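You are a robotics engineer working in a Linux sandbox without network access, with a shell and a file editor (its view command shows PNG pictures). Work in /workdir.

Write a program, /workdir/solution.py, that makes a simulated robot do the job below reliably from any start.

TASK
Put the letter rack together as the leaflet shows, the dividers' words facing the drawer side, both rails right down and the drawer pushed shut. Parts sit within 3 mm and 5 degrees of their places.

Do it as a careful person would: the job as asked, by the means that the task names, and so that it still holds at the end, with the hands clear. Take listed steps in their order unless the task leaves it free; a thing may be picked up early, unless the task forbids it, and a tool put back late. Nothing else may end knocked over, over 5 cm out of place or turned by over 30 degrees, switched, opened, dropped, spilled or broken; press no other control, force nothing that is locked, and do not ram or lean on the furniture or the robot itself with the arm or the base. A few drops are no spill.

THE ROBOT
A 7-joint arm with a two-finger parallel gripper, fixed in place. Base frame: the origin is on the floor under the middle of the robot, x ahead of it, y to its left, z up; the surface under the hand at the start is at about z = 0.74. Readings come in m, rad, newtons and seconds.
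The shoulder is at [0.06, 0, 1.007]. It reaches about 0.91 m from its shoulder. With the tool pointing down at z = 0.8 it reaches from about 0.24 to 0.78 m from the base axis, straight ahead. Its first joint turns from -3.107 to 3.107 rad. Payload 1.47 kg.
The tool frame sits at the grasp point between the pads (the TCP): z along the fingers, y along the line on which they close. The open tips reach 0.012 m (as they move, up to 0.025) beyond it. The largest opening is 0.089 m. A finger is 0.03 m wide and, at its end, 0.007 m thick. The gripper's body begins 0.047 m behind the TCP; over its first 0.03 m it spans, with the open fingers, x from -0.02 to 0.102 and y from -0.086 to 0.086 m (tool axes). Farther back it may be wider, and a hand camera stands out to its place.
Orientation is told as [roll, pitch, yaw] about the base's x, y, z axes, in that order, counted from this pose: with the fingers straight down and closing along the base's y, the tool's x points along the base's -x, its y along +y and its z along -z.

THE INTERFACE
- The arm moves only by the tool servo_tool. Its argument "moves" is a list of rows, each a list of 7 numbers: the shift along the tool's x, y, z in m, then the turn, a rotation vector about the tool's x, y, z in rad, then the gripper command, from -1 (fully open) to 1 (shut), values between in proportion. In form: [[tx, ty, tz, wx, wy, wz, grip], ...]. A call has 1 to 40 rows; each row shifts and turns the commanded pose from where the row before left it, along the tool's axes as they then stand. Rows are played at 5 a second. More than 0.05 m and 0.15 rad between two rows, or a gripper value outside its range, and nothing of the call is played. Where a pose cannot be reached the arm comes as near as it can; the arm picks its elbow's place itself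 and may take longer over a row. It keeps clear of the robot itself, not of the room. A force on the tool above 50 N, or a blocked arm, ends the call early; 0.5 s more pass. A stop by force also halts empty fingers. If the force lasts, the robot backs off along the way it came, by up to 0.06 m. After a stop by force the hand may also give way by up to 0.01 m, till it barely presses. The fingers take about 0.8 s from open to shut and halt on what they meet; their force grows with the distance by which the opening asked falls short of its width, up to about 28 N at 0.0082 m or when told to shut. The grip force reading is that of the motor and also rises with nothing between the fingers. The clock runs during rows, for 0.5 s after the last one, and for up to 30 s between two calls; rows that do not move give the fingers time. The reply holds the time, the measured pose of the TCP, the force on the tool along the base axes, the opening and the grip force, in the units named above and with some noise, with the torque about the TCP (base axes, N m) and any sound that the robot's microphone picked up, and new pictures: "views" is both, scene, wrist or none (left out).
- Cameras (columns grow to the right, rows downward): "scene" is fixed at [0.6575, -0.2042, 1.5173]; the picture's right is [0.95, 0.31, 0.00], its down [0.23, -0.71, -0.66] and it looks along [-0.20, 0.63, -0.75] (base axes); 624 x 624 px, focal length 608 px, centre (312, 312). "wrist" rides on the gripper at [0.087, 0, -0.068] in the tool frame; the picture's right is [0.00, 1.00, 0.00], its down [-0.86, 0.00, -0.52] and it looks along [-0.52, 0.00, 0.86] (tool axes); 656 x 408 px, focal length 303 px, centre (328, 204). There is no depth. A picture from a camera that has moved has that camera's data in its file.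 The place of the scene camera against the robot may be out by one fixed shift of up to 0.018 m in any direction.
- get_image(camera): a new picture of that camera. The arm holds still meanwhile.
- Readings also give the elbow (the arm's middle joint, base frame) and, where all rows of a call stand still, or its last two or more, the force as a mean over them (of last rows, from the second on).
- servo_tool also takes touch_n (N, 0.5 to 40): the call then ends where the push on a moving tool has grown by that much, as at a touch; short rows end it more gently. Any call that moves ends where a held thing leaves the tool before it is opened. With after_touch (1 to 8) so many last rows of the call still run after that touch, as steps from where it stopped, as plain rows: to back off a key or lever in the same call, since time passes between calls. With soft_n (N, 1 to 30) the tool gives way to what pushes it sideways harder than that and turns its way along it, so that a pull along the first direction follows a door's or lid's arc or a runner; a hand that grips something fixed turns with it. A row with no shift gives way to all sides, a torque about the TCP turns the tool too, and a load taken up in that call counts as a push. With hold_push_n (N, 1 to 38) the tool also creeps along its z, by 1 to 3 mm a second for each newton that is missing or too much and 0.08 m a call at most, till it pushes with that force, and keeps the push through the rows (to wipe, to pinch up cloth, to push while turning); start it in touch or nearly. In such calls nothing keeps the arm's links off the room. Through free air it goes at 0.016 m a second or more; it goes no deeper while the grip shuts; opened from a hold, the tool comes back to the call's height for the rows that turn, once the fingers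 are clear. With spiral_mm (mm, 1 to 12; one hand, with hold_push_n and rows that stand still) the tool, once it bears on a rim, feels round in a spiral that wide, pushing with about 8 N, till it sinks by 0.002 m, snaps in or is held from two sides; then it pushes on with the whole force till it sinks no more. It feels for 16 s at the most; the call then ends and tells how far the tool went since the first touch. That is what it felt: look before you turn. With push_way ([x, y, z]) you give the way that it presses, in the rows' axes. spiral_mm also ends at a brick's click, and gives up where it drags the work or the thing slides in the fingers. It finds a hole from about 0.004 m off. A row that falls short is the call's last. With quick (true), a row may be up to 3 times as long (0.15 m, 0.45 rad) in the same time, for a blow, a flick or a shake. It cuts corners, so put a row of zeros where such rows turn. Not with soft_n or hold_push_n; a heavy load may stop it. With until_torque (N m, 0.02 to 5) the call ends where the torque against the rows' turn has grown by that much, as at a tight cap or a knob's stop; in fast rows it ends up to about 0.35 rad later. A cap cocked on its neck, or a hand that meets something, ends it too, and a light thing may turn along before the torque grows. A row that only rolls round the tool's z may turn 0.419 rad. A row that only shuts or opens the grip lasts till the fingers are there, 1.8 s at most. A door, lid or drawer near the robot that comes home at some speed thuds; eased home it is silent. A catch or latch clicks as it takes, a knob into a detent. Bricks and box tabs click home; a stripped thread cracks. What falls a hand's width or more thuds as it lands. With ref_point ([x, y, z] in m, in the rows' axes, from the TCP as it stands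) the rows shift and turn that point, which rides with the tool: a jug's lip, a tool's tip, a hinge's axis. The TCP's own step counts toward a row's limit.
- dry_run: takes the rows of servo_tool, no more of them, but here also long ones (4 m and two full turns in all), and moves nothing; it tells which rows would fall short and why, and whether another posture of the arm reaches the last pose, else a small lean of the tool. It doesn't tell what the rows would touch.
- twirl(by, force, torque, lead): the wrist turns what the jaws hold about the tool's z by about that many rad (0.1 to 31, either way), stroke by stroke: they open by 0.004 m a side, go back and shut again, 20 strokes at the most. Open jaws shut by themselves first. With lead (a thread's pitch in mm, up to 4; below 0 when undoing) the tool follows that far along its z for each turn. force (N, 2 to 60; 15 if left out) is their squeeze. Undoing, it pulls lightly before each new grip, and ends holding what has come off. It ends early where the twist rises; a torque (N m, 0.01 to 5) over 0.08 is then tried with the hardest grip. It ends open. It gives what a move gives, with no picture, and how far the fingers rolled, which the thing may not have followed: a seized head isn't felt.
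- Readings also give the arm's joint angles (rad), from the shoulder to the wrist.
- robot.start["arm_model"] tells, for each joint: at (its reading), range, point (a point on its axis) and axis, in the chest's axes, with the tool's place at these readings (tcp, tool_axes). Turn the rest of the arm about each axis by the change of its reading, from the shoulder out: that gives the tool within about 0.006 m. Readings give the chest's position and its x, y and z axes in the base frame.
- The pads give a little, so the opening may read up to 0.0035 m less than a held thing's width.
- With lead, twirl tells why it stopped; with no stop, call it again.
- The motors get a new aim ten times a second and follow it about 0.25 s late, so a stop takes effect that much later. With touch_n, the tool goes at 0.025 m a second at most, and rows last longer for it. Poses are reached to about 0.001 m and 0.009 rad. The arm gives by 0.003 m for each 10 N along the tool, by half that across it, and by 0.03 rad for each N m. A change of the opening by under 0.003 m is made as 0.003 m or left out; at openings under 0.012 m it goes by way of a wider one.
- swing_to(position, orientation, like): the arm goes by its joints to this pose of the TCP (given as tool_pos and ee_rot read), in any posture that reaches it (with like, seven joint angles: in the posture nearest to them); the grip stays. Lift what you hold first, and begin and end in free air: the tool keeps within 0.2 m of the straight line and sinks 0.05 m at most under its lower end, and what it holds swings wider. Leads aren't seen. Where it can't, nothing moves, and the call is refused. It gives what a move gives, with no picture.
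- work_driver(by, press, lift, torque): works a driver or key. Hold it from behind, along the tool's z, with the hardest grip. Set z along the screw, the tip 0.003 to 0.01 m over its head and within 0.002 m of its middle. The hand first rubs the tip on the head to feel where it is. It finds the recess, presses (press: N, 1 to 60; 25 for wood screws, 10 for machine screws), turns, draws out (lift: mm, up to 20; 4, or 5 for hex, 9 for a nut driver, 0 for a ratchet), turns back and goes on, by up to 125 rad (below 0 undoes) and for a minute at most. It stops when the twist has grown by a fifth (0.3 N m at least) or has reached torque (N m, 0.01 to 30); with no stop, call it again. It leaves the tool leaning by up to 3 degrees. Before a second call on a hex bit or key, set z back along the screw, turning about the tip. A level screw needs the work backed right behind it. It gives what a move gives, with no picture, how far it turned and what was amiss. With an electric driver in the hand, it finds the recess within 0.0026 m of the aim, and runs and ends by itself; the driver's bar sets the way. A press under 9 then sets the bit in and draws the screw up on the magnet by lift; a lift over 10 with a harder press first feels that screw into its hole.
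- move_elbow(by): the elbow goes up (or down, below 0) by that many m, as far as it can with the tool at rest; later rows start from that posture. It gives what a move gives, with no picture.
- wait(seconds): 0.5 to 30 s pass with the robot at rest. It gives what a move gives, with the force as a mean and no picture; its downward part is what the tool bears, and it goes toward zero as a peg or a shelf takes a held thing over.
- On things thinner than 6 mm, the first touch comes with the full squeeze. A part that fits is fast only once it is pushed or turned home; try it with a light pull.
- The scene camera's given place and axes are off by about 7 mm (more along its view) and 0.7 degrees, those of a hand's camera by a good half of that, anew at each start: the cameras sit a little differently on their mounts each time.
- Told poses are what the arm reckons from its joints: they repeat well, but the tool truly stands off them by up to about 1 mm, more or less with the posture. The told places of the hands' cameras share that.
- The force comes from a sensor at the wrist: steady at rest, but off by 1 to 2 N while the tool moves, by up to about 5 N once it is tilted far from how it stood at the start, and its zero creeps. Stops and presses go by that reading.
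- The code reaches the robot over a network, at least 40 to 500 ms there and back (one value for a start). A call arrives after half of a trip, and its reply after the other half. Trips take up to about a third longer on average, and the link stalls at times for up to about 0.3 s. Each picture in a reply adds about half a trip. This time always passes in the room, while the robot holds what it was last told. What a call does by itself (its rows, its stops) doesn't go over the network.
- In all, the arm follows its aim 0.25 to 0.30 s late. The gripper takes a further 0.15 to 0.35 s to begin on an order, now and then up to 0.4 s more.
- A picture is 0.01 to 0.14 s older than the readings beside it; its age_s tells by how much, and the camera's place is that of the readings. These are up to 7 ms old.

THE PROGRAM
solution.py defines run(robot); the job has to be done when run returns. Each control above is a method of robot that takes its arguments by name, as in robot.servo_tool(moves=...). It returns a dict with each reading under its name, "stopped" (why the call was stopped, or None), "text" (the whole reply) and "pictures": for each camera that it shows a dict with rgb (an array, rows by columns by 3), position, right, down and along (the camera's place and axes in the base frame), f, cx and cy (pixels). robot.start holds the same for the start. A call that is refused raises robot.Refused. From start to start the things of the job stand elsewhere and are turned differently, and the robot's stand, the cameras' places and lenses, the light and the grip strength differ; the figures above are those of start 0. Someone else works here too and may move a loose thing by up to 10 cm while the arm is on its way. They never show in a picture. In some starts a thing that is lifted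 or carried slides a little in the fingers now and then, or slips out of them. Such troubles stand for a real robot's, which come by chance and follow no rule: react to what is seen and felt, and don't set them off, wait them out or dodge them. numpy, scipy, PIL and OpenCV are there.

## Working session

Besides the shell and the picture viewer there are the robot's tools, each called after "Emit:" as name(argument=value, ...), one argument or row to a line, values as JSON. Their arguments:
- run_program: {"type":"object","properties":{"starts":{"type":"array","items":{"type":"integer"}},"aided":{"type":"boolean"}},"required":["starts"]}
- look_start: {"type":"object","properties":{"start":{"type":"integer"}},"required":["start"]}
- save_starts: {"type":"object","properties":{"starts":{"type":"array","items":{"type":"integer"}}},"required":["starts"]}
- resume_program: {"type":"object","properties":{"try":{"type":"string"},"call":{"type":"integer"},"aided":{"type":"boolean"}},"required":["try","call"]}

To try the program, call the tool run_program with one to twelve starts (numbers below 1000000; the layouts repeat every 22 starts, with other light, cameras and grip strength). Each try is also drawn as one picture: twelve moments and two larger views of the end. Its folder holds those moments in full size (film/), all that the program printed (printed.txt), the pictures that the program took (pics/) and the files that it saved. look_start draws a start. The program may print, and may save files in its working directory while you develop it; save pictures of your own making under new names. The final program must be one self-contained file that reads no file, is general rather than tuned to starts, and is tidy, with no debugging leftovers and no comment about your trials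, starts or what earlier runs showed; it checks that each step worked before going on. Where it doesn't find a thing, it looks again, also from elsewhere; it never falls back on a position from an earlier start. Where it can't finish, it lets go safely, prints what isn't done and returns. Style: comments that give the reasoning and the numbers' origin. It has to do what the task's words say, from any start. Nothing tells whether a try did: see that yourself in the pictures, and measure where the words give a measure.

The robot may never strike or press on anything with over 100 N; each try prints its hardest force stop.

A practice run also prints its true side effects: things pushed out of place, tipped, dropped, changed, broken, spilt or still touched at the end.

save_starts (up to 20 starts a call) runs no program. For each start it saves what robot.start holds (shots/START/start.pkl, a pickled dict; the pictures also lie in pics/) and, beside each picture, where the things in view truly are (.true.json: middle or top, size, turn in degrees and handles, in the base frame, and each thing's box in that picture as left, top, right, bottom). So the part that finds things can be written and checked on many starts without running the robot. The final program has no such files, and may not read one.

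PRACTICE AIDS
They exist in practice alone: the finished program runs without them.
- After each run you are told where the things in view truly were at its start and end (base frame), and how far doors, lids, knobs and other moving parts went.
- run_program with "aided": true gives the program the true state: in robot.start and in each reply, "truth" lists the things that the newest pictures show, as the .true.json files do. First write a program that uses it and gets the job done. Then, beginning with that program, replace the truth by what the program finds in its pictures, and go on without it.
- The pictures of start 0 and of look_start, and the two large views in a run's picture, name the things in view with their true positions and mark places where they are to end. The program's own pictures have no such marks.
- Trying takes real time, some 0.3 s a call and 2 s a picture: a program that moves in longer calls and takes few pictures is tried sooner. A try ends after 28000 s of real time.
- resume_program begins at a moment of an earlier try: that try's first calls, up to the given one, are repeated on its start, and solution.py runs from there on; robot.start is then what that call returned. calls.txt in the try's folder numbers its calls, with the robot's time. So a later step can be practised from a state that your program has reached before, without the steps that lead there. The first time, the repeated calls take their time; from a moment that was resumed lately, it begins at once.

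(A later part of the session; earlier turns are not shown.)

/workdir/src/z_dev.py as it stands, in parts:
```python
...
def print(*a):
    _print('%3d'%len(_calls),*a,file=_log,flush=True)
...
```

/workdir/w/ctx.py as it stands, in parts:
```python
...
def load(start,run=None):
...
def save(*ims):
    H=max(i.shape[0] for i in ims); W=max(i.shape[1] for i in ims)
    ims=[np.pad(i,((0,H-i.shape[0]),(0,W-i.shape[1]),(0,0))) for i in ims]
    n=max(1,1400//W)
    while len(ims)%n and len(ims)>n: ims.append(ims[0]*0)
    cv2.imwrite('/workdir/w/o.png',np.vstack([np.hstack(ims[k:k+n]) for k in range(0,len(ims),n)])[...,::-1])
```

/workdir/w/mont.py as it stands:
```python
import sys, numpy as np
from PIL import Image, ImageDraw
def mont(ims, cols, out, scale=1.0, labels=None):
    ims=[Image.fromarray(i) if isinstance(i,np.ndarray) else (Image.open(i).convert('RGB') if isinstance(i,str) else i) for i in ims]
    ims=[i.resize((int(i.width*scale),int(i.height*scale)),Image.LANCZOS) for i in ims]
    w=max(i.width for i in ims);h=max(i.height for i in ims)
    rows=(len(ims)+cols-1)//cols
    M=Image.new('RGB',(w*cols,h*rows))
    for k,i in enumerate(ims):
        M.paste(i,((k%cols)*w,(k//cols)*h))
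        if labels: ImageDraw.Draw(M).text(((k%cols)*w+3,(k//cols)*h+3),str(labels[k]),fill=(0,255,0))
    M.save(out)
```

```bash
cd /workdir && cat src/h_steps.py src/z_dev.py build.py; cat w/ctx.py w/sum.sh w/showfit.py w/calls.py
```

```text
# ----------------------------------------------------------------------------
# The leaflet's steps 2 to 8.
# ----------------------------------------------------------------------------

DRAWER_SEAT = shift(MOUTH_X * MM, (-BASE_Y - DRAWER_FACE) * MM, MOUTH_ZS[0] * MM)


class Job(Handling):
    # -- dividers -------------------------------------------------------------

    def divider_grasps(self, divider, overlap=24):
        top = DIVIDER_TOPS[divider.name.split()[0]]
        return [grasp(0, 0, top - overlap, 6, spin) for spin in (np.pi, 0)]

    def shows_words(self, divider, view):
        """Whether the divider's -y face has print on it: it runs just under the top."""
        top = DIVIDER_TOPS[divider.name.split()[0]]
        band = np.stack(np.meshgrid(np.arange(-28, 29), -3, np.arange(top - 22, top - 8)), -1).reshape(-1, 3)
        points = carry(divider.at, band * MM)
        seen = self.eyes.in_sight(view, points, self.things)
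        if seen.mean() < 0.5:
            raise Trouble(f"the face of the {divider.name} is hidden")
        grey = np.log(sample(view.rgb, self.eyes.project(view, points[seen])[0])[:, 1])
        spread = np.ptp(np.percentile(grey, [5, 95]))
        print(f"  words {spread:.2f} seen {seen.mean():.2f}") #D
        return spread > 0.2

    def shift_tray(self, way):
        """Slide the dividers' tray by the nearest divider in it."""
        arm = self.arm
        waiting = self.in_tray()
        handle = min(waiting, key=lambda d: arm.bearing(d.at[:3, 3])[1])
        self.face_robot(handle)
        hold = self.roomiest(self.divider_grasps(handle, 30), lambda g: [(handle.at @ g, 0.024)], [handle])
        arm.open_to(0.024)
        self.inspect(handle, hold, (0, -0.09, 0))
        self.take(handle, hold)
        start = arm.aim
        arm.nudge(way, pace=4 * MM)
        print("  tray shifted", way / MM, arm.stopped, arm.force, arm.reply["wrist_torque"], arm.opening) #D
        self.let_go(handle, 0.024)
        self.tray_shift += arm.aim[:3, 3] - start[:3, 3]
        for thing in [self.trays[0]] + [d for d in waiting if d is not handle]:
            thing.at = arm.aim @ inverse(start) @ thing.at
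        arm.nudge(60 * MM * UP, pace=12 * MM)
        view = self.look_at(carry(self.trays[0].at, [0, 0, 0.05]), 0.32, arm.to_polar(arm.aim)[5] / 2, 0.3)
        for divider in waiting:
            if not self.spot(divider, [view], divider.at[:3, 3], 0.025, self.footings(divider)[:1], 1):
                self.lose(divider)

    def fetch_divider(self, divider, slot):
        self.face_robot(divider)
        self.arm.open_to(0.024)
        hold = self.choose(divider, self.divider_grasps(divider), [slot], 0.024, 0.014)
        if not self.shows_words(divider, self.inspect(divider, hold, (0, -0.09, 0))):
            divider.at = divider.at @ turn(z=np.pi)
            hold = self.choose(divider, self.divider_grasps(divider), [slot], 0.024, 0.014)
        self.take(divider, hold)
        self.lift(divider)

    def put_divider(self, divider):
        arm = self.arm
        slot = shift(SLOT_X * MM, SLOT_YS[self.dividers.index(divider)] * MM, (BASE_TOP - TAB) * MM)
        if not divider.held:
            self.fetch_divider(divider, slot)

        def corner_at(depth, short, tilt=5 * DEG):
            """One corner of the tab goes in first, short of the slot's end."""
            return slot @ shift((40 - short) * MM, 0, (TAB - depth) * MM) @ turn(y=tilt) @ shift(-40 * MM)

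        self.line_up(divider, corner_at(-3, 3.5), (40, 0, 0), [1])
        lined = arm.aim @ inverse(self.hand_for(divider, corner_at(-3, 3.5)))
        self.ease_in(divider, -UP, 7.5 * MM, [(0, y, 0) for y in (2, -2, 3.5, -3.5, 5, -5)])
        # With that corner against the slot's end, the other one is sure to clear its own.
        path = [corner_at(4.5, 3.5), corner_at(4.5, -2.5), corner_at(5, -2.5, 0), slot @ shift(z=-3 * MM)]
        arm.feel(*[lined @ self.hand_for(divider, place) for place in path], force=8, pace=1.5 * MM)
        print("  in", self.off(divider, slot), arm.stopped, arm.force - arm.free_force) #D
        if self.off(divider, slot)[2] > 2.5 or not self.grips(divider):
            raise Trouble(f"the {divider.name} does not go down")
        self.let_go(divider, 0.014)
        arm.nudge(60 * MM * UP, pace=12 * MM)
        self.check(divider, slot, [self.look()])

    # -- rails ----------------------------------------------------------------

    def put_rail(self, rail):
        arm = self.arm
        x = RAIL_XS[self.rails.index(rail)]
        seats = [shift(x * MM, 0, BASE_TOP * MM) @ turn(z=yaw) for yaw in (np.pi / 2, -np.pi / 2)]
        # The fingers would meet the dividers' ears, so the rail is let go a little high.
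        high = shift(z=9 * MM)
        if not rail.held:
            grasps = [grasp(along, 0, RAIL_TOP - 15, 6, spin, lean * DEG)
                      for lean in (0, 10, 20, 30) for along in (0, -12, 12, -24, 24, -36, 36) for spin in (0, np.pi)]
            hold = self.choose(rail, grasps, [high @ seat for seat in seats], 0.024, 0.014)
            arm.open_to(0.024)
            self.inspect(rail, hold, (0, -0.07, 0))
            self.take(rail, hold)
            self.lift(rail)
        seat = max(seats, key=lambda seat: self.clearance(rail, high @ seat, 0.014))
        self.line_up(rail, shift(z=33 * MM) @ seat, (0, 0, 0), [0, 1])
        self.ease_in(rail, -UP, 24 * MM, [(2, 0, 0), (-2, 0, 0), (0, 2, 0), (0, -2, 0), (4, 0, 0), (-4, 0, 0)])
        print("  in", self.off(rail, high @ seat), arm.stopped, arm.force - arm.free_force) #D
        self.let_go(rail, 0.014)
        arm.nudge(25 * MM * UP, pace=8 * MM)
        arm.open_to(0)
        above = arm.aim
        arm.feel(shift(z=-24 * MM) @ above, force=12, pace=1.5 * MM)
        tips = carry(inverse(self.base.at) @ arm.tool, hand_shape(0).skin)[:, 2].min() / MM
        print("  pressed", tips - BASE_TOP - RAIL_TOP, arm.stopped, arm.force - arm.free_force) #D
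        arm.move(above, shift(z=50 * MM) @ above, pace=12 * MM)
        self.check(rail, seat, [self.look()])

    def clearance(self, part, place, opening):
        """The bare hand's room with the held part at a pose on the base."""
        tool = self.hand_for(part, place)
        if not self.arm.reaches(tool):
            return -1.0
        return self.room(tool, opening, spare=[part])

    # -- drawer ---------------------------------------------------------------

    def drawer_in_mouth(self):
        x, y, z = self.off(self.drawer, DRAWER_SEAT)[:3]
        return not self.drawer.held and abs(x) < 3 and -65 < y < 3

    def put_drawer(self, drawer):
        """Hold the drawer by its sides near the front, and slide it half way in."""
        arm = self.arm

        def out_by(mm):
            """The drawer has 1 mm of play in height, and is held in the middle of that."""
            return DRAWER_SEAT @ shift(0, -mm * MM, 0.5 * MM)

        if not drawer.held:
            grasps = [grasp(0, -13 + 0.4 * lean, 9 + 0.26 * lean, 50, spin, lean * DEG)
                      for lean in (0, 10, 20) for spin in (np.pi / 2, -np.pi / 2)]
            hold = self.choose(drawer, grasps, [out_by(44)], 0.064, 0.058)
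            arm.open_to(0.064)
            self.inspect(drawer, hold, (0.06, 0, 0))
            self.take(drawer, hold)
            self.lift(drawer)
        self.line_up(drawer, out_by(84), (0, DRAWER_BACK, 0), [0, 2])
        inward, lined = self.base.at[:3, 1], arm.aim
        try:
            self.ease_in(drawer, inward, 10 * MM,
                         [(0, 0, 1.5), (0, 0, -1.5), (2, 0, -1.5), (2, 0, 1.5), (-2, 0, 1.5), (-2, 0, -1.5)])
            print("  entered", self.off(drawer, out_by(74)), arm.force - arm.free_force) #D
            arm.nudge(30 * MM * inward, pace=2 * MM, soft_n=2, touch_n=8)
            arm.aim = arm.tool
            print("  in", self.off(drawer, out_by(44)), arm.stopped, arm.force - arm.free_force) #D
            if self.off(drawer, DRAWER_SEAT)[1] < -58 or not self.grips(drawer):
                raise Trouble("the drawer does not go in")
        except Trouble:
            # Lifted from here, it would pry up the base.
            arm.move(shift(*-4 * MM * inward) @ lined, pace=2 * MM)
            raise
        self.let_go(drawer, 0.058)
        arm.nudge(45 * MM * UP, pace=10 * MM)

    def shut_drawer(self, drawer):
        """Push on the front plate with a fingertip on each side of the knob."""
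        arm = self.arm
        inward, shut = self.base.at[:3, 1], self.base.at @ DRAWER_SEAT
        pushes = [grasp(0, DRAWER_FACE - 5 - 15, 13, 28, spin) for spin in (np.pi / 2, -np.pi / 2)]
        push = self.roomiest(pushes, lambda g: [(shut @ g, 0.028)], [drawer, self.base])
        arm.open_to(0.028)
        behind = shut @ shift(y=(self.off(drawer, DRAWER_SEAT)[1] - 8) * MM) @ push
        self.travel(shift(z=45 * MM) @ behind)
        if not arm.feel(behind):
            self.lose(drawer)
            raise Trouble("the fingers met something in front of the drawer")
        arm.feel(shift(*4 * MM * inward) @ shut @ push, force=4, pace=2 * MM)
        print("  shut", between(shut, arm.tool @ inverse(push)) / UNITS, arm.stopped, arm.force - arm.free_force) #D
        back = shift(*-8 * MM * inward) @ arm.aim
        arm.move(back, shift(z=70 * MM) @ back, pace=10 * MM)
        self.check(drawer, DRAWER_SEAT, [self.look_at_front()])

    def look_at_front(self):
        front = carry(self.base.at, np.array([MOUTH_X / 2, -BASE_Y, BASE_TOP]) * MM)
        return self.look_from(front, 0.28, -self.base.at[:3, 1])

    def find_drawer(self, drawer):
        """Most of the drawer may be hidden in the base, so that is tried first."""
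        if size(drawer.last - (self.base.at @ DRAWER_SEAT)[:3, 3]) < 0.08:
            views, found = [self.look_at_front()], []
            for out in range(0, 66, 5):
                drawer.at = self.base.at @ DRAWER_SEAT @ shift(y=-out * MM)
                found.append((self.eyes.fit({drawer: SEATED / [4, 1, 4, 2, 4, 4]}, views)[0], drawer.at))
            share, drawer.at = max(found, key=lambda entry: entry[0])
            print("  in the mouth", np.round([s for s, _ in found], 2)) #D
            if share > 0.55:
                return
            drawer.at = None
        self.find(drawer)

    # -- pen cup --------------------------------------------------------------

    def put_cup(self, cup):
        arm = self.arm
        floor = shift(*RECESS + (BASE_TOP - RECESS_DEPTH) * MM * UP)
        outward = arm.bearing(self.base.at[:3, 3])[0] - heading(self.base.at)
        seats = [floor @ turn(z=outward + yaw * DEG) for yaw in sorted(range(-140, 141, 20), key=abs)]
        if not cup.held:
            cup.at = shift(*cup.at[:3, 3]) @ turn(z=arm.bearing(cup.at[:3, 3])[0])
            grasps = [grasp(0, 0, CUP_TOP - 20, 48, 0, lean * DEG) @ shift(z=10 * MM) for lean in range(0, 51, 5)]
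            grasps = [g for g in grasps if arm.slack(shift(z=20 * MM) @ cup.at @ g) > 15 * MM]
            hold = self.choose(cup, grasps, seats, 0.07, 0.06)
            arm.open_to(0.07)
            self.inspect(cup, hold, (0, 0.07, 0))
            self.take(cup, hold)
            self.lift(cup)
        seat = max(seats, key=lambda seat: self.clearance(cup, seat, 0.06))
        self.line_up(cup, shift(z=(RECESS_DEPTH + 4) * MM) @ seat, (0, 0, 0), [0, 1])
        self.ease_in(cup, -UP, 8 * MM, [(3, 0, 0), (0, 3, 0), (-3, 0, 0), (0, -3, 0)])
        arm.feel(shift(z=-8 * MM) @ arm.aim, force=4, pace=1 * MM)
        print("  in", self.off(cup, seat), arm.stopped, arm.force - arm.free_force) #D
        self.let_go(cup, 0.062)
        arm.move(arm.aim @ shift(z=-70 * MM), pace=10 * MM)
        self.check(cup, seat, [self.look()])

    # -- the whole job --------------------------------------------------------

    def check_all(self):
        """A last look from two sides, which also leaves the hand high above the rack."""
        self.arm.open_to(FULL_OPENING)
        views = [self.look_at_front(), self.look_from(carry(self.base.at, [0, 0, 0.07]), 0.32, self.base.at[:3, 0])]
        for part, seat in list(self.seats.items()):
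            self.check(part, seat, views)
        self.finished = True

    def next_step(self):
        """The next thing to do. The parts go in in the leaflet's order."""
        lost = [thing for thing in self.things if thing.at is None and thing not in self.seats]
        part = self.load or next((part for part in self.parts if part not in self.seats), None)
        if not self.overview:
            return self.find_all,
        if self.bumped:
            return self.review,
        if lost:
            if lost[0] is self.trays[0]:
                return self.place_tray,
            return self.find_drawer if lost[0] is self.drawer else self.find, lost[0]
        if part is None:
            return self.check_all,
        if part.held and self.askew:
            return self.regrip, part
        if part is self.drawer and self.drawer_in_mouth():
            return self.shut_drawer, part
        if not part.held and self.drawer not in self.seats and self.cramped():
            return self.bring_base,
        if part in self.in_tray():
            way = self.tray_pull()
            if self.arm.bearing(part.at[:3, 3])[1] > UPRIGHT_REACH + 2 * MM:
                return self.shift_tray, way * (1 + 6 * MM / size(way))
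            # The tray has to end within 5 cm of where it stood.
            if size(self.tray_shift) > 35 * MM and self.dividers[1] in self.seats:
                return self.shift_tray, -self.tray_shift
        put = (self.put_divider if part in self.dividers else self.put_rail if part in self.rails
               else self.put_drawer if part is self.drawer else self.put_cup)
        return put, part

    def back_off(self):
        """After a mishap: note what has left the hand, and draw straight up."""
        arm, part = self.arm, self.load
        arm.move(rest=3)
        if part and not self.grips(part):
            self.lose(part)
        elif not part and arm.opening > 2 * MM:
            arm.open_to(min(arm.opening + 8 * MM, FULL_OPENING))
        self.askew = True
        arm.move(self.within_reach(shift(z=40 * MM) @ arm.aim), pace=5 * MM)

    def do(self, action, *arguments):
        action(*arguments)

    def work(self):
        self.finished = False
        mishaps = [0] * (len(self.parts) + 1)
        while not self.finished:
            try:
                self.do(*self.next_step())
            except Trouble as trouble:
                print("TROUBLE", trouble)
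                mishaps[len(self.seats)] += 1 + 2 * ("to be seen" in str(trouble))
                if max(mishaps) > 4:
                    raise
                self.back_off()


def run(robot):
    try:
        Job(robot).work()
    except Trouble as trouble:
        print("Not done:", trouble)


import pickle, sys, time, traceback, builtins
_log=open('dev.txt','w'); _calls=[]; _print=builtins.print
np.set_printoptions(linewidth=200,suppress=True,precision=3)
def print(*a):
    _print('%3d'%len(_calls),*a,file=_log,flush=True)
class _Robot:
    def __init__(s,r): s.r=r; s.start=r.start; s.Refused=r.Refused
    def __getattr__(s,n):
        def f(**k):
            r=getattr(s.r,n)(**k); _calls.append((n,k,r)); return r
        return f
_run=run; _jobs=[]; _init=Job.__init__; _fits=[]
def _i(s,r): _init(s,r); _jobs.append(s)
Job.__init__=_i
_look=Job.look
def _l(s):
    v=_look(s); v.call=len(_calls); return v
_lose=Job.lose
def _lo(s,t):
    print('  LOSE',t.name,'held' if t.held else '', None if t.at is None else (t.place(s.arm.tool)[:3,3]-[0,0,s.table])/MM); _lose(s,t)
Job.lose=_lo
Job.look=_l
_fit=Eyes.fit
def _f(s,loose,views,*a,**k):
    before={t.name:(None if t.at is None else t.at.copy(),t.held) for t in s.things}
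    q=_fit(s,loose,views,*a,**k)
    _fits.append(dict(call=len(_calls),views=[v.call for v in views],loose={t.name:l for t,l in loose.items()},before=before,after={t.name:(None if t.at is None else t.at.copy(),t.held) for t in s.things},seats={t.name:v for t,v in s.things[0].riders.items()},mount=s.mount.copy(),q=q,args=(a,k)))
    return q
Eyes.fit=_f
def run(robot):
    t0=time.time()
    try: _run(_Robot(robot))
    except Exception: print(traceback.format_exc()); _print('CRASH')
    j=_jobs[0]
    print('real %.0f cpu %.0f sim %.0f'%(time.time()-t0,time.process_time(),j.arm.reply['t']))
    pickle.dump(dict(start=robot.start,calls=_calls,fits=_fits,wood=j.wood,lens=j.eyes.lens,things={t.name:(t.at,t.held) for t in j.things}),open('log.pkl','wb'))
_KEYS='wood table ahead middle tray_shift bumped pulls hold askew'.split()
def _do(s,action,*a):
    r=s.arm.reply
    pickle.dump(dict(job={k:getattr(s,k) for k in _KEYS},arm={k:getattr(s.arm,k) for k in('aim','grip','free_force','shoulder')},eyes={k:getattr(s.eyes,k) for k in('mount','lens')},ov=[(v.raw.astype(np.uint8),v.focal,v.centre,v.tool) for v in s.overview],at={t.name:(t.at,t.held,t.last) for t in s.things},seats={t.name:v for t,v in s.seats.items()}),open('check_%.1f_%d.pkl'%(r['t'],round(r['tool_pos'][0]*1e4)),'wb'))
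    print('STEP',action.__name__,*[getattr(x,'name',x) for x in a],'t',r['t'])
    action(*a)
Job.do=_do
_w=Job.work
def _work(s):
    import glob
    r=s.arm.robot.start
    if r['t']>0:
        run_,call_=open('/workdir/w/resume.txt').read().split()
        t_=[l.split()[-1] for l in open(f'/workdir/runs/{run_}/dev.txt') if 'STEP' in l and l.split()[0]==call_][-1]
        c=pickle.load(open(sorted(glob.glob(f'/workdir/runs/{run_}/check_{float(t_):.1f}_*.pkl'))[0],'rb'))
        print('resumed',run_,call_,t_,r['t'],between(c['arm']['aim'],s.arm.tool)/UNITS)
        s.__dict__.update(c['job']); s.arm.__dict__.update(c['arm']); s.eyes.__dict__.update(c['eyes'])
        s.overview=[View(dict(rgb=a,f=f,cx=m[0]+.5,cy=m[1]+.5),T,0.089).balance(s.wood) for a,f,m,T in c['ov']]
        for t in s.things: t.at,t.held,t.last=c['at'][t.name]
        s.seats.update({t:c['seats'][t.name] for t in s.things if t.name in c['seats']})
    _w(s)
Job.work=_work
_start=Job.__init__
def _i2(s,r):
    if r.start['t']>0:
        st=pickle.load(open('/workdir/shots/0/start.pkl','rb'))
        r.start={**st,**r.start,'pictures':st['pictures']}
    _start(s,r)
Job.__init__=_i2
import glob,sys
final='final' in sys.argv
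pat='[a-y]' if final else '[a-z]'
src=''.join(open(f).read() for f in sorted(glob.glob(f'/workdir/src/{pat}_*.py')))
if final: src=''.join(l for l in src.splitlines(True) if not l.rstrip().endswith('#D'))
open('/workdir/solution.py','w').write(src)
compile(src,'solution.py','exec')
from lib import *
np.set_printoptions(linewidth=200,suppress=True,precision=3)
def load(start,run=None):
    d=sorted(glob.glob(f'/workdir/runs/{run or "*"}_start{start}'))[-1]
    L=pickle.load(open(d+'/log.pkl','rb'))
    class R: start=L['start']
    if 'arm_model' not in R.start or 'scene' not in (R.start.get('pictures') or {}):
        st=pickle.load(open('/workdir/shots/0/start.pkl','rb')); R.start={**st,**R.start,'pictures':st['pictures']}
    J=Job(R); J.wood=L['wood']; J.eyes.lens=L.get('lens',J.eyes.lens)
    def view(c):
        r=L['calls'][c-1][2]; v=View(r['pictures']['wrist'],toolpose(r),r['opening']).balance(L['wood']); v.call=c; return v
    def state(c,k=0,when='before'):
        f=[f for f in L['fits'] if f['call']==c][k]
        J.eyes.mount=f['mount'].copy()
        J.seats.clear()
        for t in J.things: t.at,t.held=f[when][t.name]
        J.seats.update({t:f['seats'][t.name] for t in J.things if t.name in f.get('seats',{})})
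        J.table=J.base.at[2,3] if J.base.at is not None else TABLE
        return f
    return L,J,view,state
def save(*ims):
    H=max(i.shape[0] for i in ims); W=max(i.shape[1] for i in ims)
    ims=[np.pad(i,((0,H-i.shape[0]),(0,W-i.shape[1]),(0,0))) for i in ims]
    n=max(1,1400//W)
    while len(ims)%n and len(ims)>n: ims.append(ims[0]*0)
    cv2.imwrite('/workdir/w/o.png',np.vstack([np.hstack(ims[k:k+n]) for k in range(0,len(ims),n)])[...,::-1])
#!/bin/bash
# sum.sh RUN : troubles and ends of all starts of a run
for d in /workdir/runs/$1_start*; do echo "== ${d##*/} $(grep -c 'STEP bring' $d/dev.txt) pulls; $(tail -1 $d/dev.txt)"; grep 'TROUBLE\|LOSE\|Not done\|found\|Error\|set down\|in the mouth' $d/dev.txt | sed 's/the commanded pose.*//; s/the force on the tool changed.*/touch/' | cut -c1-150; done
# python showfit.py START call[:k],call.. [scale] [crop]  -> overlay of the (k-th/last) fit made at that call
from ctx import *
L,J,view,state=load(*sys.argv[1].split('@')); ims=[]
for c in sys.argv[2].split(','):
    c,_,w=c.partition(':')
    f=state(int(c),int(w or -1),'after')
    for v in f['views']: ims.append(overlay(J.eyes,view(v),[t for t in J.things if t.name in f['loose']],int(sys.argv[3]) if len(sys.argv)>3 else 1,len(sys.argv)>4))
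save(*ims)
from lib import *
np.set_printoptions(linewidth=220,precision=3,suppress=True)
d=sorted(glob.glob(f'/workdir/runs/*_start{sys.argv[1]}'))[-1]
L=pickle.load(open(d+'/log.pkl','rb'))
a,b=(int(x) for x in sys.argv[2:4])
for i,(n,k,r) in enumerate(L['calls'],1):
    if a<=i<=b and 'tool_pos' in r:
        print(i,n[:5],len(k.get('moves',[])),'t%.0f'%r['t'],np.array(r['tool_pos'])*1e3,np.array(r['ee_rot']),'o%.1f'%(r['opening']*1e3),'F',np.array(r.get('mean force',r['wrist_force'])).round(1),'T',r['wrist_torque'],np.array(r['joint angles']).round(2) if len(sys.argv)>4 else '',(r['stopped'] or '')[:50], *[f'{x}={r[x]}' for x in r if 'sound' in x or 'hear' in x])
```

```bash
cd /workdir && cat runs/018_start22/dev.txt | cut -c1-200; cat runs/018_start22/printed.txt | head; ls runs/018_start22 runs/018_start22/film | head -60
```

```text
  0 STEP find_all t 0.0
  6   spot base: [0.73 0.35] 0.96
 12   calibrate 0.95 [-0.1  0.5 -0.2 -1.3  4.3  9.6 -0.6] table 0.7385
 12   spot fittings tray: [0.52 0.2  0.09] 0.80
 12   spot blue divider: [0.36] 0.63
 12   spot green divider: [0.65] 0.80
 12   spot yellow divider: [0.57] 0.78
 12   spot red divider: [0.36] 0.68
 12   spot first rail: [0.55 0.41 0.15] 0.91
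 12   spot second rail: [0.41 0.15 0.13] 0.78
 12   spot drawer: [0.58 0.07 0.06] 0.92
 12   spot pen cup: [0.62] 0.90
 12 STEP place_tray t 37.1
 12 STEP bring_base t 37.1
 12   pull [-171. -183.    0.] cost 10
 17     pulled stopped in row 23: the force on the tool changed b [-0.9 -1.4  2.8] [-50.  -59.8  -0.1]
 18     pulled stopped in row 13: the force on the tool changed b [-0.7 -0.4  1.4] [-21.5 -24.    0. ]
 19     pulled stopped in row 10: the force on the tool changed b [0.1 0.  0.2] [-16.5 -18.    0.3]
 20     pulled stopped in row 15: the force on the tool changed b [-0.1  0.2 -0.2] [-27.7 -28.9   0. ]
 21     pulled stopped in row 11: the force on the tool changed b [0.2 0.1 0.6] [-17.5 -17.6   0. ]
 22     pulled stopped in row 12: the force on the tool changed b [-0.2  0.3  0.1] [-20.  -18.3   0.5]
 23     pulled None [ 5.9  7.4 10.3] [-17.1 -17.9   0.6]
 26   spot base: [0.65 0.31] 0.98
 26   against the guess [ 2.447 -1.535  0.211  0.033 -0.033  3.101]
 26 STEP put_divider blue divider t 87.7
 27   room 5.0 [-0.007 -0.016  1.134] [-0.     0.001  1.021]
 29   inspect blue divider 0.52 poor
 29   spot blue divider: [0.6] 0.79
 31   inspect blue divider 0.84 [ 0.413 -4.25   0.34  -0.936 -0.053  2.927]
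 31   words 1.04 seen 1.00
 33   took blue divider: opening 6.0 [0.02 0.22 0.14]
 36   sight [0.67 0.97] part [-0.686 -0.116 -0.007 -0.049 -0.006 -0.098] base [-0.309 -0.232  0.264 -0.006  0.047  0.147]
 36   scan 29.59 +2.63 [ 7.   15.    6.75]
 36 TROUBLE the blue divider has slid in the fingers
 38 STEP regrip blue divider t 126.4
 41   set down [ 0.114  0.137 10.242 -0.049 -0.015 -0.135] [0.16 0.41 0.73]
 44   took blue divider: opening 6.0 [-0.14 -0.19  0.29]
 45 STEP put_divider blue divider t 143.0
 46 TROUBLE the hand was stopped on its way (stopped in row 1: the held thing left the tool; the commanded pose is now the measured one)
 47   LOSE blue divider held [526.935 396.728  37.011]
 48 STEP find blue divider t 148.1
 53   spot blue divider: [0.08 0.07 0.06 0.06] 0.13
 59   spot blue divider: [0.06 0.06 0.06 0.06] 0.11
 59 TROUBLE the blue divider is not to be seen
 59 Not done: the blue divider is not to be seen
 59 real 226 cpu 40 sim 180
runs/018_start22:
calls.txt
check_0.0_3935.pkl
check_126.4_4933.pkl
check_143.0_5271.pkl
check_148.1_5274.pkl
check_37.1_5800.pkl
check_87.7_4788.pkl
dev.txt
film
film.png
log.pkl
pics
printed.txt
solution.py

runs/018_start22/film:
00_0s.png
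01_12s.png
02_24s.png
03_36s.png
04_59s.png
05_70s.png
06_88s.png
07_105s.png
08_133s.png
09_150s.png
10_169s.png
11_181s.png
```

```bash
cd /workdir && cat w/lib.py; grep -n "" runs/018_start25/dev.txt | sed -n 20,200p | cut -c1-180
```

```text
import sys,glob,time
src=''.join(open(f).read() for f in sorted(glob.glob('/workdir/src/[a-y]_*.py')))
exec(compile(src,'/workdir/w/_all.py','exec')); open('/workdir/w/_all.py','w').write(src)
import pickle
from mont import mont
DOWN=pose(np.diag([-1.,1,-1]))
def toolpose(r): return pose(Rotation.from_euler('xyz',r['ee_rot']).as_matrix(),r['tool_pos'])@DOWN
def tpose(t): return shift(*t['centre'][:2],t['foot_top_z'][0])@turn(z=t['yaw']*DEG)
def overlay(eyes,view,things,scale=1,crop=False):
    im=np.clip(view.rgb*[160,125,90],0,255).astype(np.uint8); im=cv2.resize(im,None,fx=scale,fy=scale,interpolation=cv2.INTER_CUBIC); allp=[]
    for t in things:
        idx,n,miss,c=eyes.match(view,t,list(set(things+eyes.things)),1.5)
        px=eyes.project(view,carry(t.place(view.tool),t.shape.points[idx]))[0]; allp+=list(px)
        for p,m,k in zip(px,miss,c):
            col=(0,255,0) if abs(m)<.7 and k>.05 else ((255,0,0) if k>.05 else (255,0,255))
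            cv2.circle(im,tuple(((p+.5)*scale-.5).round().astype(int)),int(scale>=3),col,-1)
    if crop and allp:
        lo=np.maximum((np.min(allp,0)-12)*scale,0).astype(int); hi=((np.max(allp,0)+12)*scale).astype(int); im=im[lo[1]:hi[1],lo[0]:hi[0]]
    return im
20: 22     pulled stopped in row 12: the force on the tool changed b [-0.5 -2.6  4.1] [-10.6 -30.8   0.4]
21: 23     pulled None [2.4 8.7 8.2] [-10.1 -38.9   0. ]
22: 26   spot base: [0.64 0.35] 0.87
23: 26   against the guess [ 0.562  1.297  0.416 -0.033 -0.006  3.983]
24: 26 STEP put_divider blue divider t 90.8
25: 27   room 5.0 [0.001 0.001 1.54 ] [ 0.001 -0.     0.316]
26: 31   inspect blue divider 0.77 [ 0.117 -0.     0.077 -0.078 -0.062 -0.044]
27: 31   words 1.04 seen 1.00
28: 33   took blue divider: opening 5.9 [ 0.03 -0.15  0.3 ]
29: 36   sight [0.84 0.98] part [-0.232  0.061 -0.005  0.008 -0.015 -0.123] base [ 0.198 -0.108  0.023  0.003  0.02   0.044]
30: 36   scan 33.71 +0.07 [-1.5   2.    0.75]
31: 38   sight [0.72 0.97] part [0.063 0.099 0.001 0.044 0.01  0.091] base [-0.061  0.233  0.26  -0.005  0.042 -0.053]
32: 38   scan 33.44 +0.09 [-1.5   2.    0.75]
33: 41   in [ 0.424  0.03  -0.44  -0.144 -0.367  0.032] None [-1.73 -1.19  5.56]
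34: 44   CHECK blue divider 0.89 [ 1.026 -0.163  0.006  0.01  -0.341  0.166]
35: 44 STEP shift_tray [-0.012 -0.026  0.   ] t 149.3
36: 44   room 5.0
37: 49   inspect yellow divider 0.87 [-0.143 -0.648 -0.113 -0.226  0.041  0.12 ]
38: 51   took yellow divider: opening 5.9 [-0.45 -0.2   0.38]
39: 52   tray shifted [-12.002 -25.785   0.   ] None [0.9 2.1 0.5] [0.27, -0.1, -0.05] 0.0059
40: 56   spot green divider: [0.64] 0.90
41: 56   spot yellow divider: [0.43] 0.76
42: 56   spot red divider: [0.51] 0.74
43: 56 STEP put_divider green divider t 177.8
44: 57   room 3.8 [0.    0.    1.542] [ 0.001 -0.002  0.268]
45: 61   inspect green divider 0.83 [-0.31  -0.849  0.889 -0.029 -0.013  0.009]
46: 61   words 0.72 seen 1.00
47: 63   took green divider: opening 5.9 [-0.27 -0.22  0.36]
48: 66   sight [0.8  0.84] part [-0.093 -0.008  0.003 -0.059  0.001 -0.125] base [-0.276 -0.386 -0.151  0.026  0.034 -0.016]
49: 66   scan 33.00 +0.22 [ 3.  1. -3.]
50: 68   sight [0.87 0.84] part [ 0.044  0.013 -0.002  0.049  0.016 -0.011] base [ 0.486  0.193  0.028 -0.043 -0.065  0.104]
51: 68   scan 33.79 +0.00 [0. 0. 0.]
52: 72   in [ 0.801 -0.173  0.282  0.16  -0.381 -0.207] None [1.15 0.98 4.96]
53: 75   CHECK green divider 0.92 [ 0.727 -0.268 -0.316 -0.033 -0.136 -0.224]
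54: 75 STEP put_divider yellow divider t 233.7
55: 76   room 4.0 [0.001 0.001 1.533] [ 0.001 -0.003  0.219]
56: 80   inspect yellow divider 0.87 [ 0.102  0.083  0.196 -0.042 -0.007  0.085]
57: 80   words 0.72 seen 1.00
58: 82   took yellow divider: opening 5.9 [-0.1  -0.34  0.47]
59: 85   sight [0.41 0.84] part [ 0.767 -0.128 -0.003  0.174  0.006  0.142] base [ 0.079  0.162  0.079  0.05   0.067 -0.021]
60: 85   scan 25.12 +6.47 [ 3. 19.  0.]
61: 85 TROUBLE the yellow divider has slid in the fingers
62: 87 STEP regrip yellow divider t 271.1
63: 90   set down [-0.173 -0.016  1.617 -0.114 -0.228 -0.23 ] [-0.12  0.03  0.58]
64: 93   took yellow divider: opening 5.9 [ 0.01 -0.37  0.6 ]
65: 94 STEP put_divider yellow divider t 290.6
66: 96   sight [0.82 0.84] part [ 0.297  0.069 -0.011 -0.     0.02  -0.114] base [ 0.135  0.233  0.001 -0.046 -0.081  0.027]
67: 96   scan 31.85 +0.00 [-0.5   0.    0.75]
68: 98   sight [0.87 0.78] part [ 0.079 -0.189  0.006 -0.096 -0.001 -0.094] base [ 0.157 -0.094 -0.048  0.046  0.021  0.079]
69: 98   scan 32.32 +0.07 [-1.5  2.   1.5]
70:104   in [-0.145  0.212 -0.784 -0.385 -0.215 -0.092] None [-1.71  0.42  2.49]
71:107   CHECK yellow divider 0.92 [ 0.003  0.21  -0.11   0.064 -0.307  0.149]
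72:107 STEP put_divider red divider t 322.1
73:108   room 4.1 [ 0.001 -0.     1.536] [ 0.002 -0.002  0.168]
74:112   inspect red divider 0.87 [ 0.202  0.159  0.686 -0.099 -0.023 -0.031]
75:112   words 1.20 seen 1.00
76:114   took red divider: opening 5.9 [-0.19 -0.19  0.57]
77:117   sight [0.8  0.61] part [-0.024  0.048 -0.001 -0.047 -0.008 -0.123] base [-0.108  0.204 -0.081 -0.048  0.051 -0.05 ]
78:117   scan 36.58 +0.00 [ 0. -1.  0.]
79:119   sight [0.82 0.56] part [ 0.263  0.051 -0.028  0.085 -0.022  0.004] base [-0.051 -0.124 -0.303  0.086 -0.11  -0.024]
80:119   scan 36.33 +0.00 [0. 0. 0.]
81:122   in [ 0.348 -0.437 -0.463 -0.168 -0.025  0.162] None [-0.23 -0.62  3.49]
82:125   CHECK red divider 0.87 [ 0.172 -0.447 -0.523  0.123 -0.23   0.195]
83:125 STEP put_rail first rail t 373.2
84:125   room 2.9 [-0.015 -0.005  0.334] [ 0.002 -0.001  1.733]
85:130   inspect first rail 0.85 [-0.341  0.278  0.516  0.493  0.061 -0.091]
86:132   took first rail: opening 5.9 [ 0.17 -0.4   0.43]
87:135   sight [0.62 0.63] part [-0.054 -0.023  0.001  0.297 -0.001 -0.034] base [ 0.093 -0.557  0.718  0.04  -0.087 -0.016]
88:135   scan 9.69 +2.16 [ 2.    7.   -2.25]
89:135 TROUBLE the first rail has slid in the fingers
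90:137 STEP regrip first rail t 416.6
91:140   set down [-0.211 -0.772 10.252 -0.104  0.311 -0.006] [-0.11 -0.13  1.59]
92:143   took first rail: opening 5.9 [-0.38 -0.24  0.62]
93:144 STEP put_rail first rail t 434.4
94:146   sight [0.76 0.66] part [-0.659 -0.059  0.046  0.298 -0.038 -0.02 ] base [-0.373 -0.029 -0.038 -0.002  0.04   0.031]
95:146   scan 12.36 +0.03 [ 1.5  -2.    0.75]
96:148   sight [0.66 0.69] part [-0.029  0.044  0.017  0.183 -0.01   0.062] base [ 0.198 -0.149 -0.098 -0.097 -0.153  0.05 ]
97:148   scan 12.09 +0.09 [ 2.   -3.   -2.25]
98:155     left 3.0 push 1.9 slide [0. 0. 0.] [-0.06 -0.22  1.91]
99:156     left 2.0 push 3.6 slide [0. 0. 0.] [-0.34 -0.34  3.63]
100:157     left 2.0 push 3.7 slide (2, 0, 0) [1.24 1.55 3.72]
101:158     left 2.0 push 4.3 slide (-2, 0, 0) [-1.28 -1.5   4.35]
102:159     left 2.0 push 3.9 slide (0, 2, 0) [-0.96  0.37  3.89]
103:160     left 2.0 push 3.6 slide (0, -2, 0) [1.51 0.02 3.65]
104:161     left 2.0 push 2.3 slide (4, 0, 0) [3.27 4.01 2.34]
105:162     left 2.0 push 5.5 slide (-4, 0, 0) [-4.68 -4.84  5.5 ]
106:162 TROUBLE the first rail does not find its way in
107:164 STEP regrip first rail t 483.1
108:167   set down [-0.149 -0.594 -0.107 -0.091 -0.163  0.   ] [ 0.05 -0.03  0.48]
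109:170   took first rail: opening 5.9 [-0.37 -0.25  0.42]
110:171 STEP put_rail first rail t 499.6
111:173   sight [0.84 0.66] part [-0.067 -0.046  0.015  0.35  -0.006 -0.014] base [-0.125 -0.01  -0.161  0.012 -0.039 -0.081]
112:173   scan 12.20 +0.00 [ 1. -1.  0.]
113:175   sight [0.68 0.71] part [-0.139  0.015 -0.02   0.057  0.046  0.023] base [ 0.002  0.792 -0.284  0.079  0.044  0.05 ]
114:175   scan 12.26 +0.02 [ 1.5 -2.  -1.5]
115:178     left 3.2 push 2.7 slide [0. 0. 0.] [-0.69 -0.81  2.65]
116:179     left 3.2 push 2.8 slide (2, 0, 0) [1.21 1.11 2.84]
117:180     left 3.2 push 4.1 slide (-2, 0, 0) [-1.66 -1.61  4.14]
118:181     left 3.2 push 3.4 slide (0, 2, 0) [-0.96  0.37  3.35]
119:182     left 3.2 push 3.2 slide (0, -2, 0) [ 0.13 -0.63  3.17]
120:183     left 3.2 push 1.7 slide (4, 0, 0) [3.49 3.98 1.74]
121:184     left 2.2 push 2.9 slide (4, 0, 0) [3.15 3.79 2.94]
122:185     left 2.2 push 6.3 slide (-4, 0, 0) [-5.62 -6.98  6.28]
123:185 TROUBLE the first rail does not find its way in
124:187 STEP regrip first rail t 544.8
125:190   set down [-0.261 -0.488  0.032  0.121  0.097  0.   ] [-0.1   0.    0.46]
126:193   took first rail: opening 5.9 [-0.32 -0.43  0.57]
127:194 STEP put_rail first rail t 560.6
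128:196   sight [0.76 0.81] part [ 0.535 -0.036 -0.003  0.393  0.013 -0.011] base [-0.176 -0.763  0.327 -0.117 -0.012 -0.022]
129:196   scan 12.30 +0.14 [ 3.   -4.   -2.25]
130:198   sight [0.72 0.72] part [-0.098  0.015 -0.012  0.036  0.035  0.008] base [ 0.352  0.076 -0.215 -0.038 -0.05  -0.048]
131:198   scan 12.46 +0.03 [ 1.5 -2.  -1.5]
132:204   in [-0.539 -0.335 -0.743  0.124  0.142  0.052] None [-0.16  0.25 -0.1 ]
133:208   pressed 0.506407264484281 None [-1.36 -1.25  7.8 ]
134:210   CHECK first rail 0.91 [-0.912  0.15  -0.657  0.113  0.121 -0.206]
135:210 STEP put_rail second rail t 596.0
136:210   room 3.0 [-0.018 -0.008  0.4  ] [0.001 0.004 1.78 ]
137:215   inspect second rail 0.79 [-0.474  0.737 -0.076  1.19   0.119  0.032]
138:217   took second rail: opening 5.9 [-0.2  -0.66  0.37]
139:219 TROUBLE the hand was stopped on its way (stopped in row 13: the held thing left the tool; the commanded pose is now the measured one)
140:220   LOSE second rail held [594.409 175.064  91.519]
141:221 STEP find second rail t 629.1
142:226   spot second rail: [0.17 0.16 0.08 0.07] 0.30
143:232   spot second rail: [0.32 0.31 0.29 0.27] 0.60
144:232   found second rail [-237.134 -192.788  -85.802] 5.716573886849985
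145:232 STEP put_rail second rail t 662.0
146:232   room 3.0 [ 0.002 -0.     0.233] [0.001 0.004 1.78 ]
147:236   inspect second rail 0.14 poor
148:236   spot second rail: [] 0.00
149:236   LOSE second rail  [357.276 -17.725   5.717]
150:236 TROUBLE the second rail is not where it was
151:239 STEP find second rail t 703.7
152:244   spot second rail: [0.09 0.09 0.08 0.08] 0.19
153:250   spot second rail: [0.2  0.17 0.12 0.11] 0.42
154:250 TROUBLE the second rail is not to be seen
155:250 Not done: the second rail is not to be seen
156:250 real 763 cpu 92 sim 741
```

```bash
cd /workdir/w && cat > v.py <<'EOF'
# python v.py START[@run] call,call,.. [scale] -> the wrist pictures of those calls (nearest picture call)
from ctx import *
L,J,view,state=load(*sys.argv[1].split('@'))
have=[i for i,(n,k,r) in enumerate(L['calls'],1) if r.get('pictures')]
if len(sys.argv)<3: print(have); sys.exit()
s=float(sys.argv[3]) if len(sys.argv)>3 else 1
ims=[]
for c in sys.argv[2].split(','):
    c=min(have,key=lambda h:abs(h-int(c)))
    for p in L['calls'][c-1][2]['pictures'].values():
        im=cv2.resize(p['rgb'],None,fx=s,fy=s,interpolation=cv2.INTER_CUBIC); cv2.putText(im,str(c),(5,20),0,.7,(255,0,255),2); ims.append(im)
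save(*ims)
EOF
python v.py 22 36,51,53,57; cp o.png o1.png; python v.py 25 224,226,228,230
```

```text
(no output)
```

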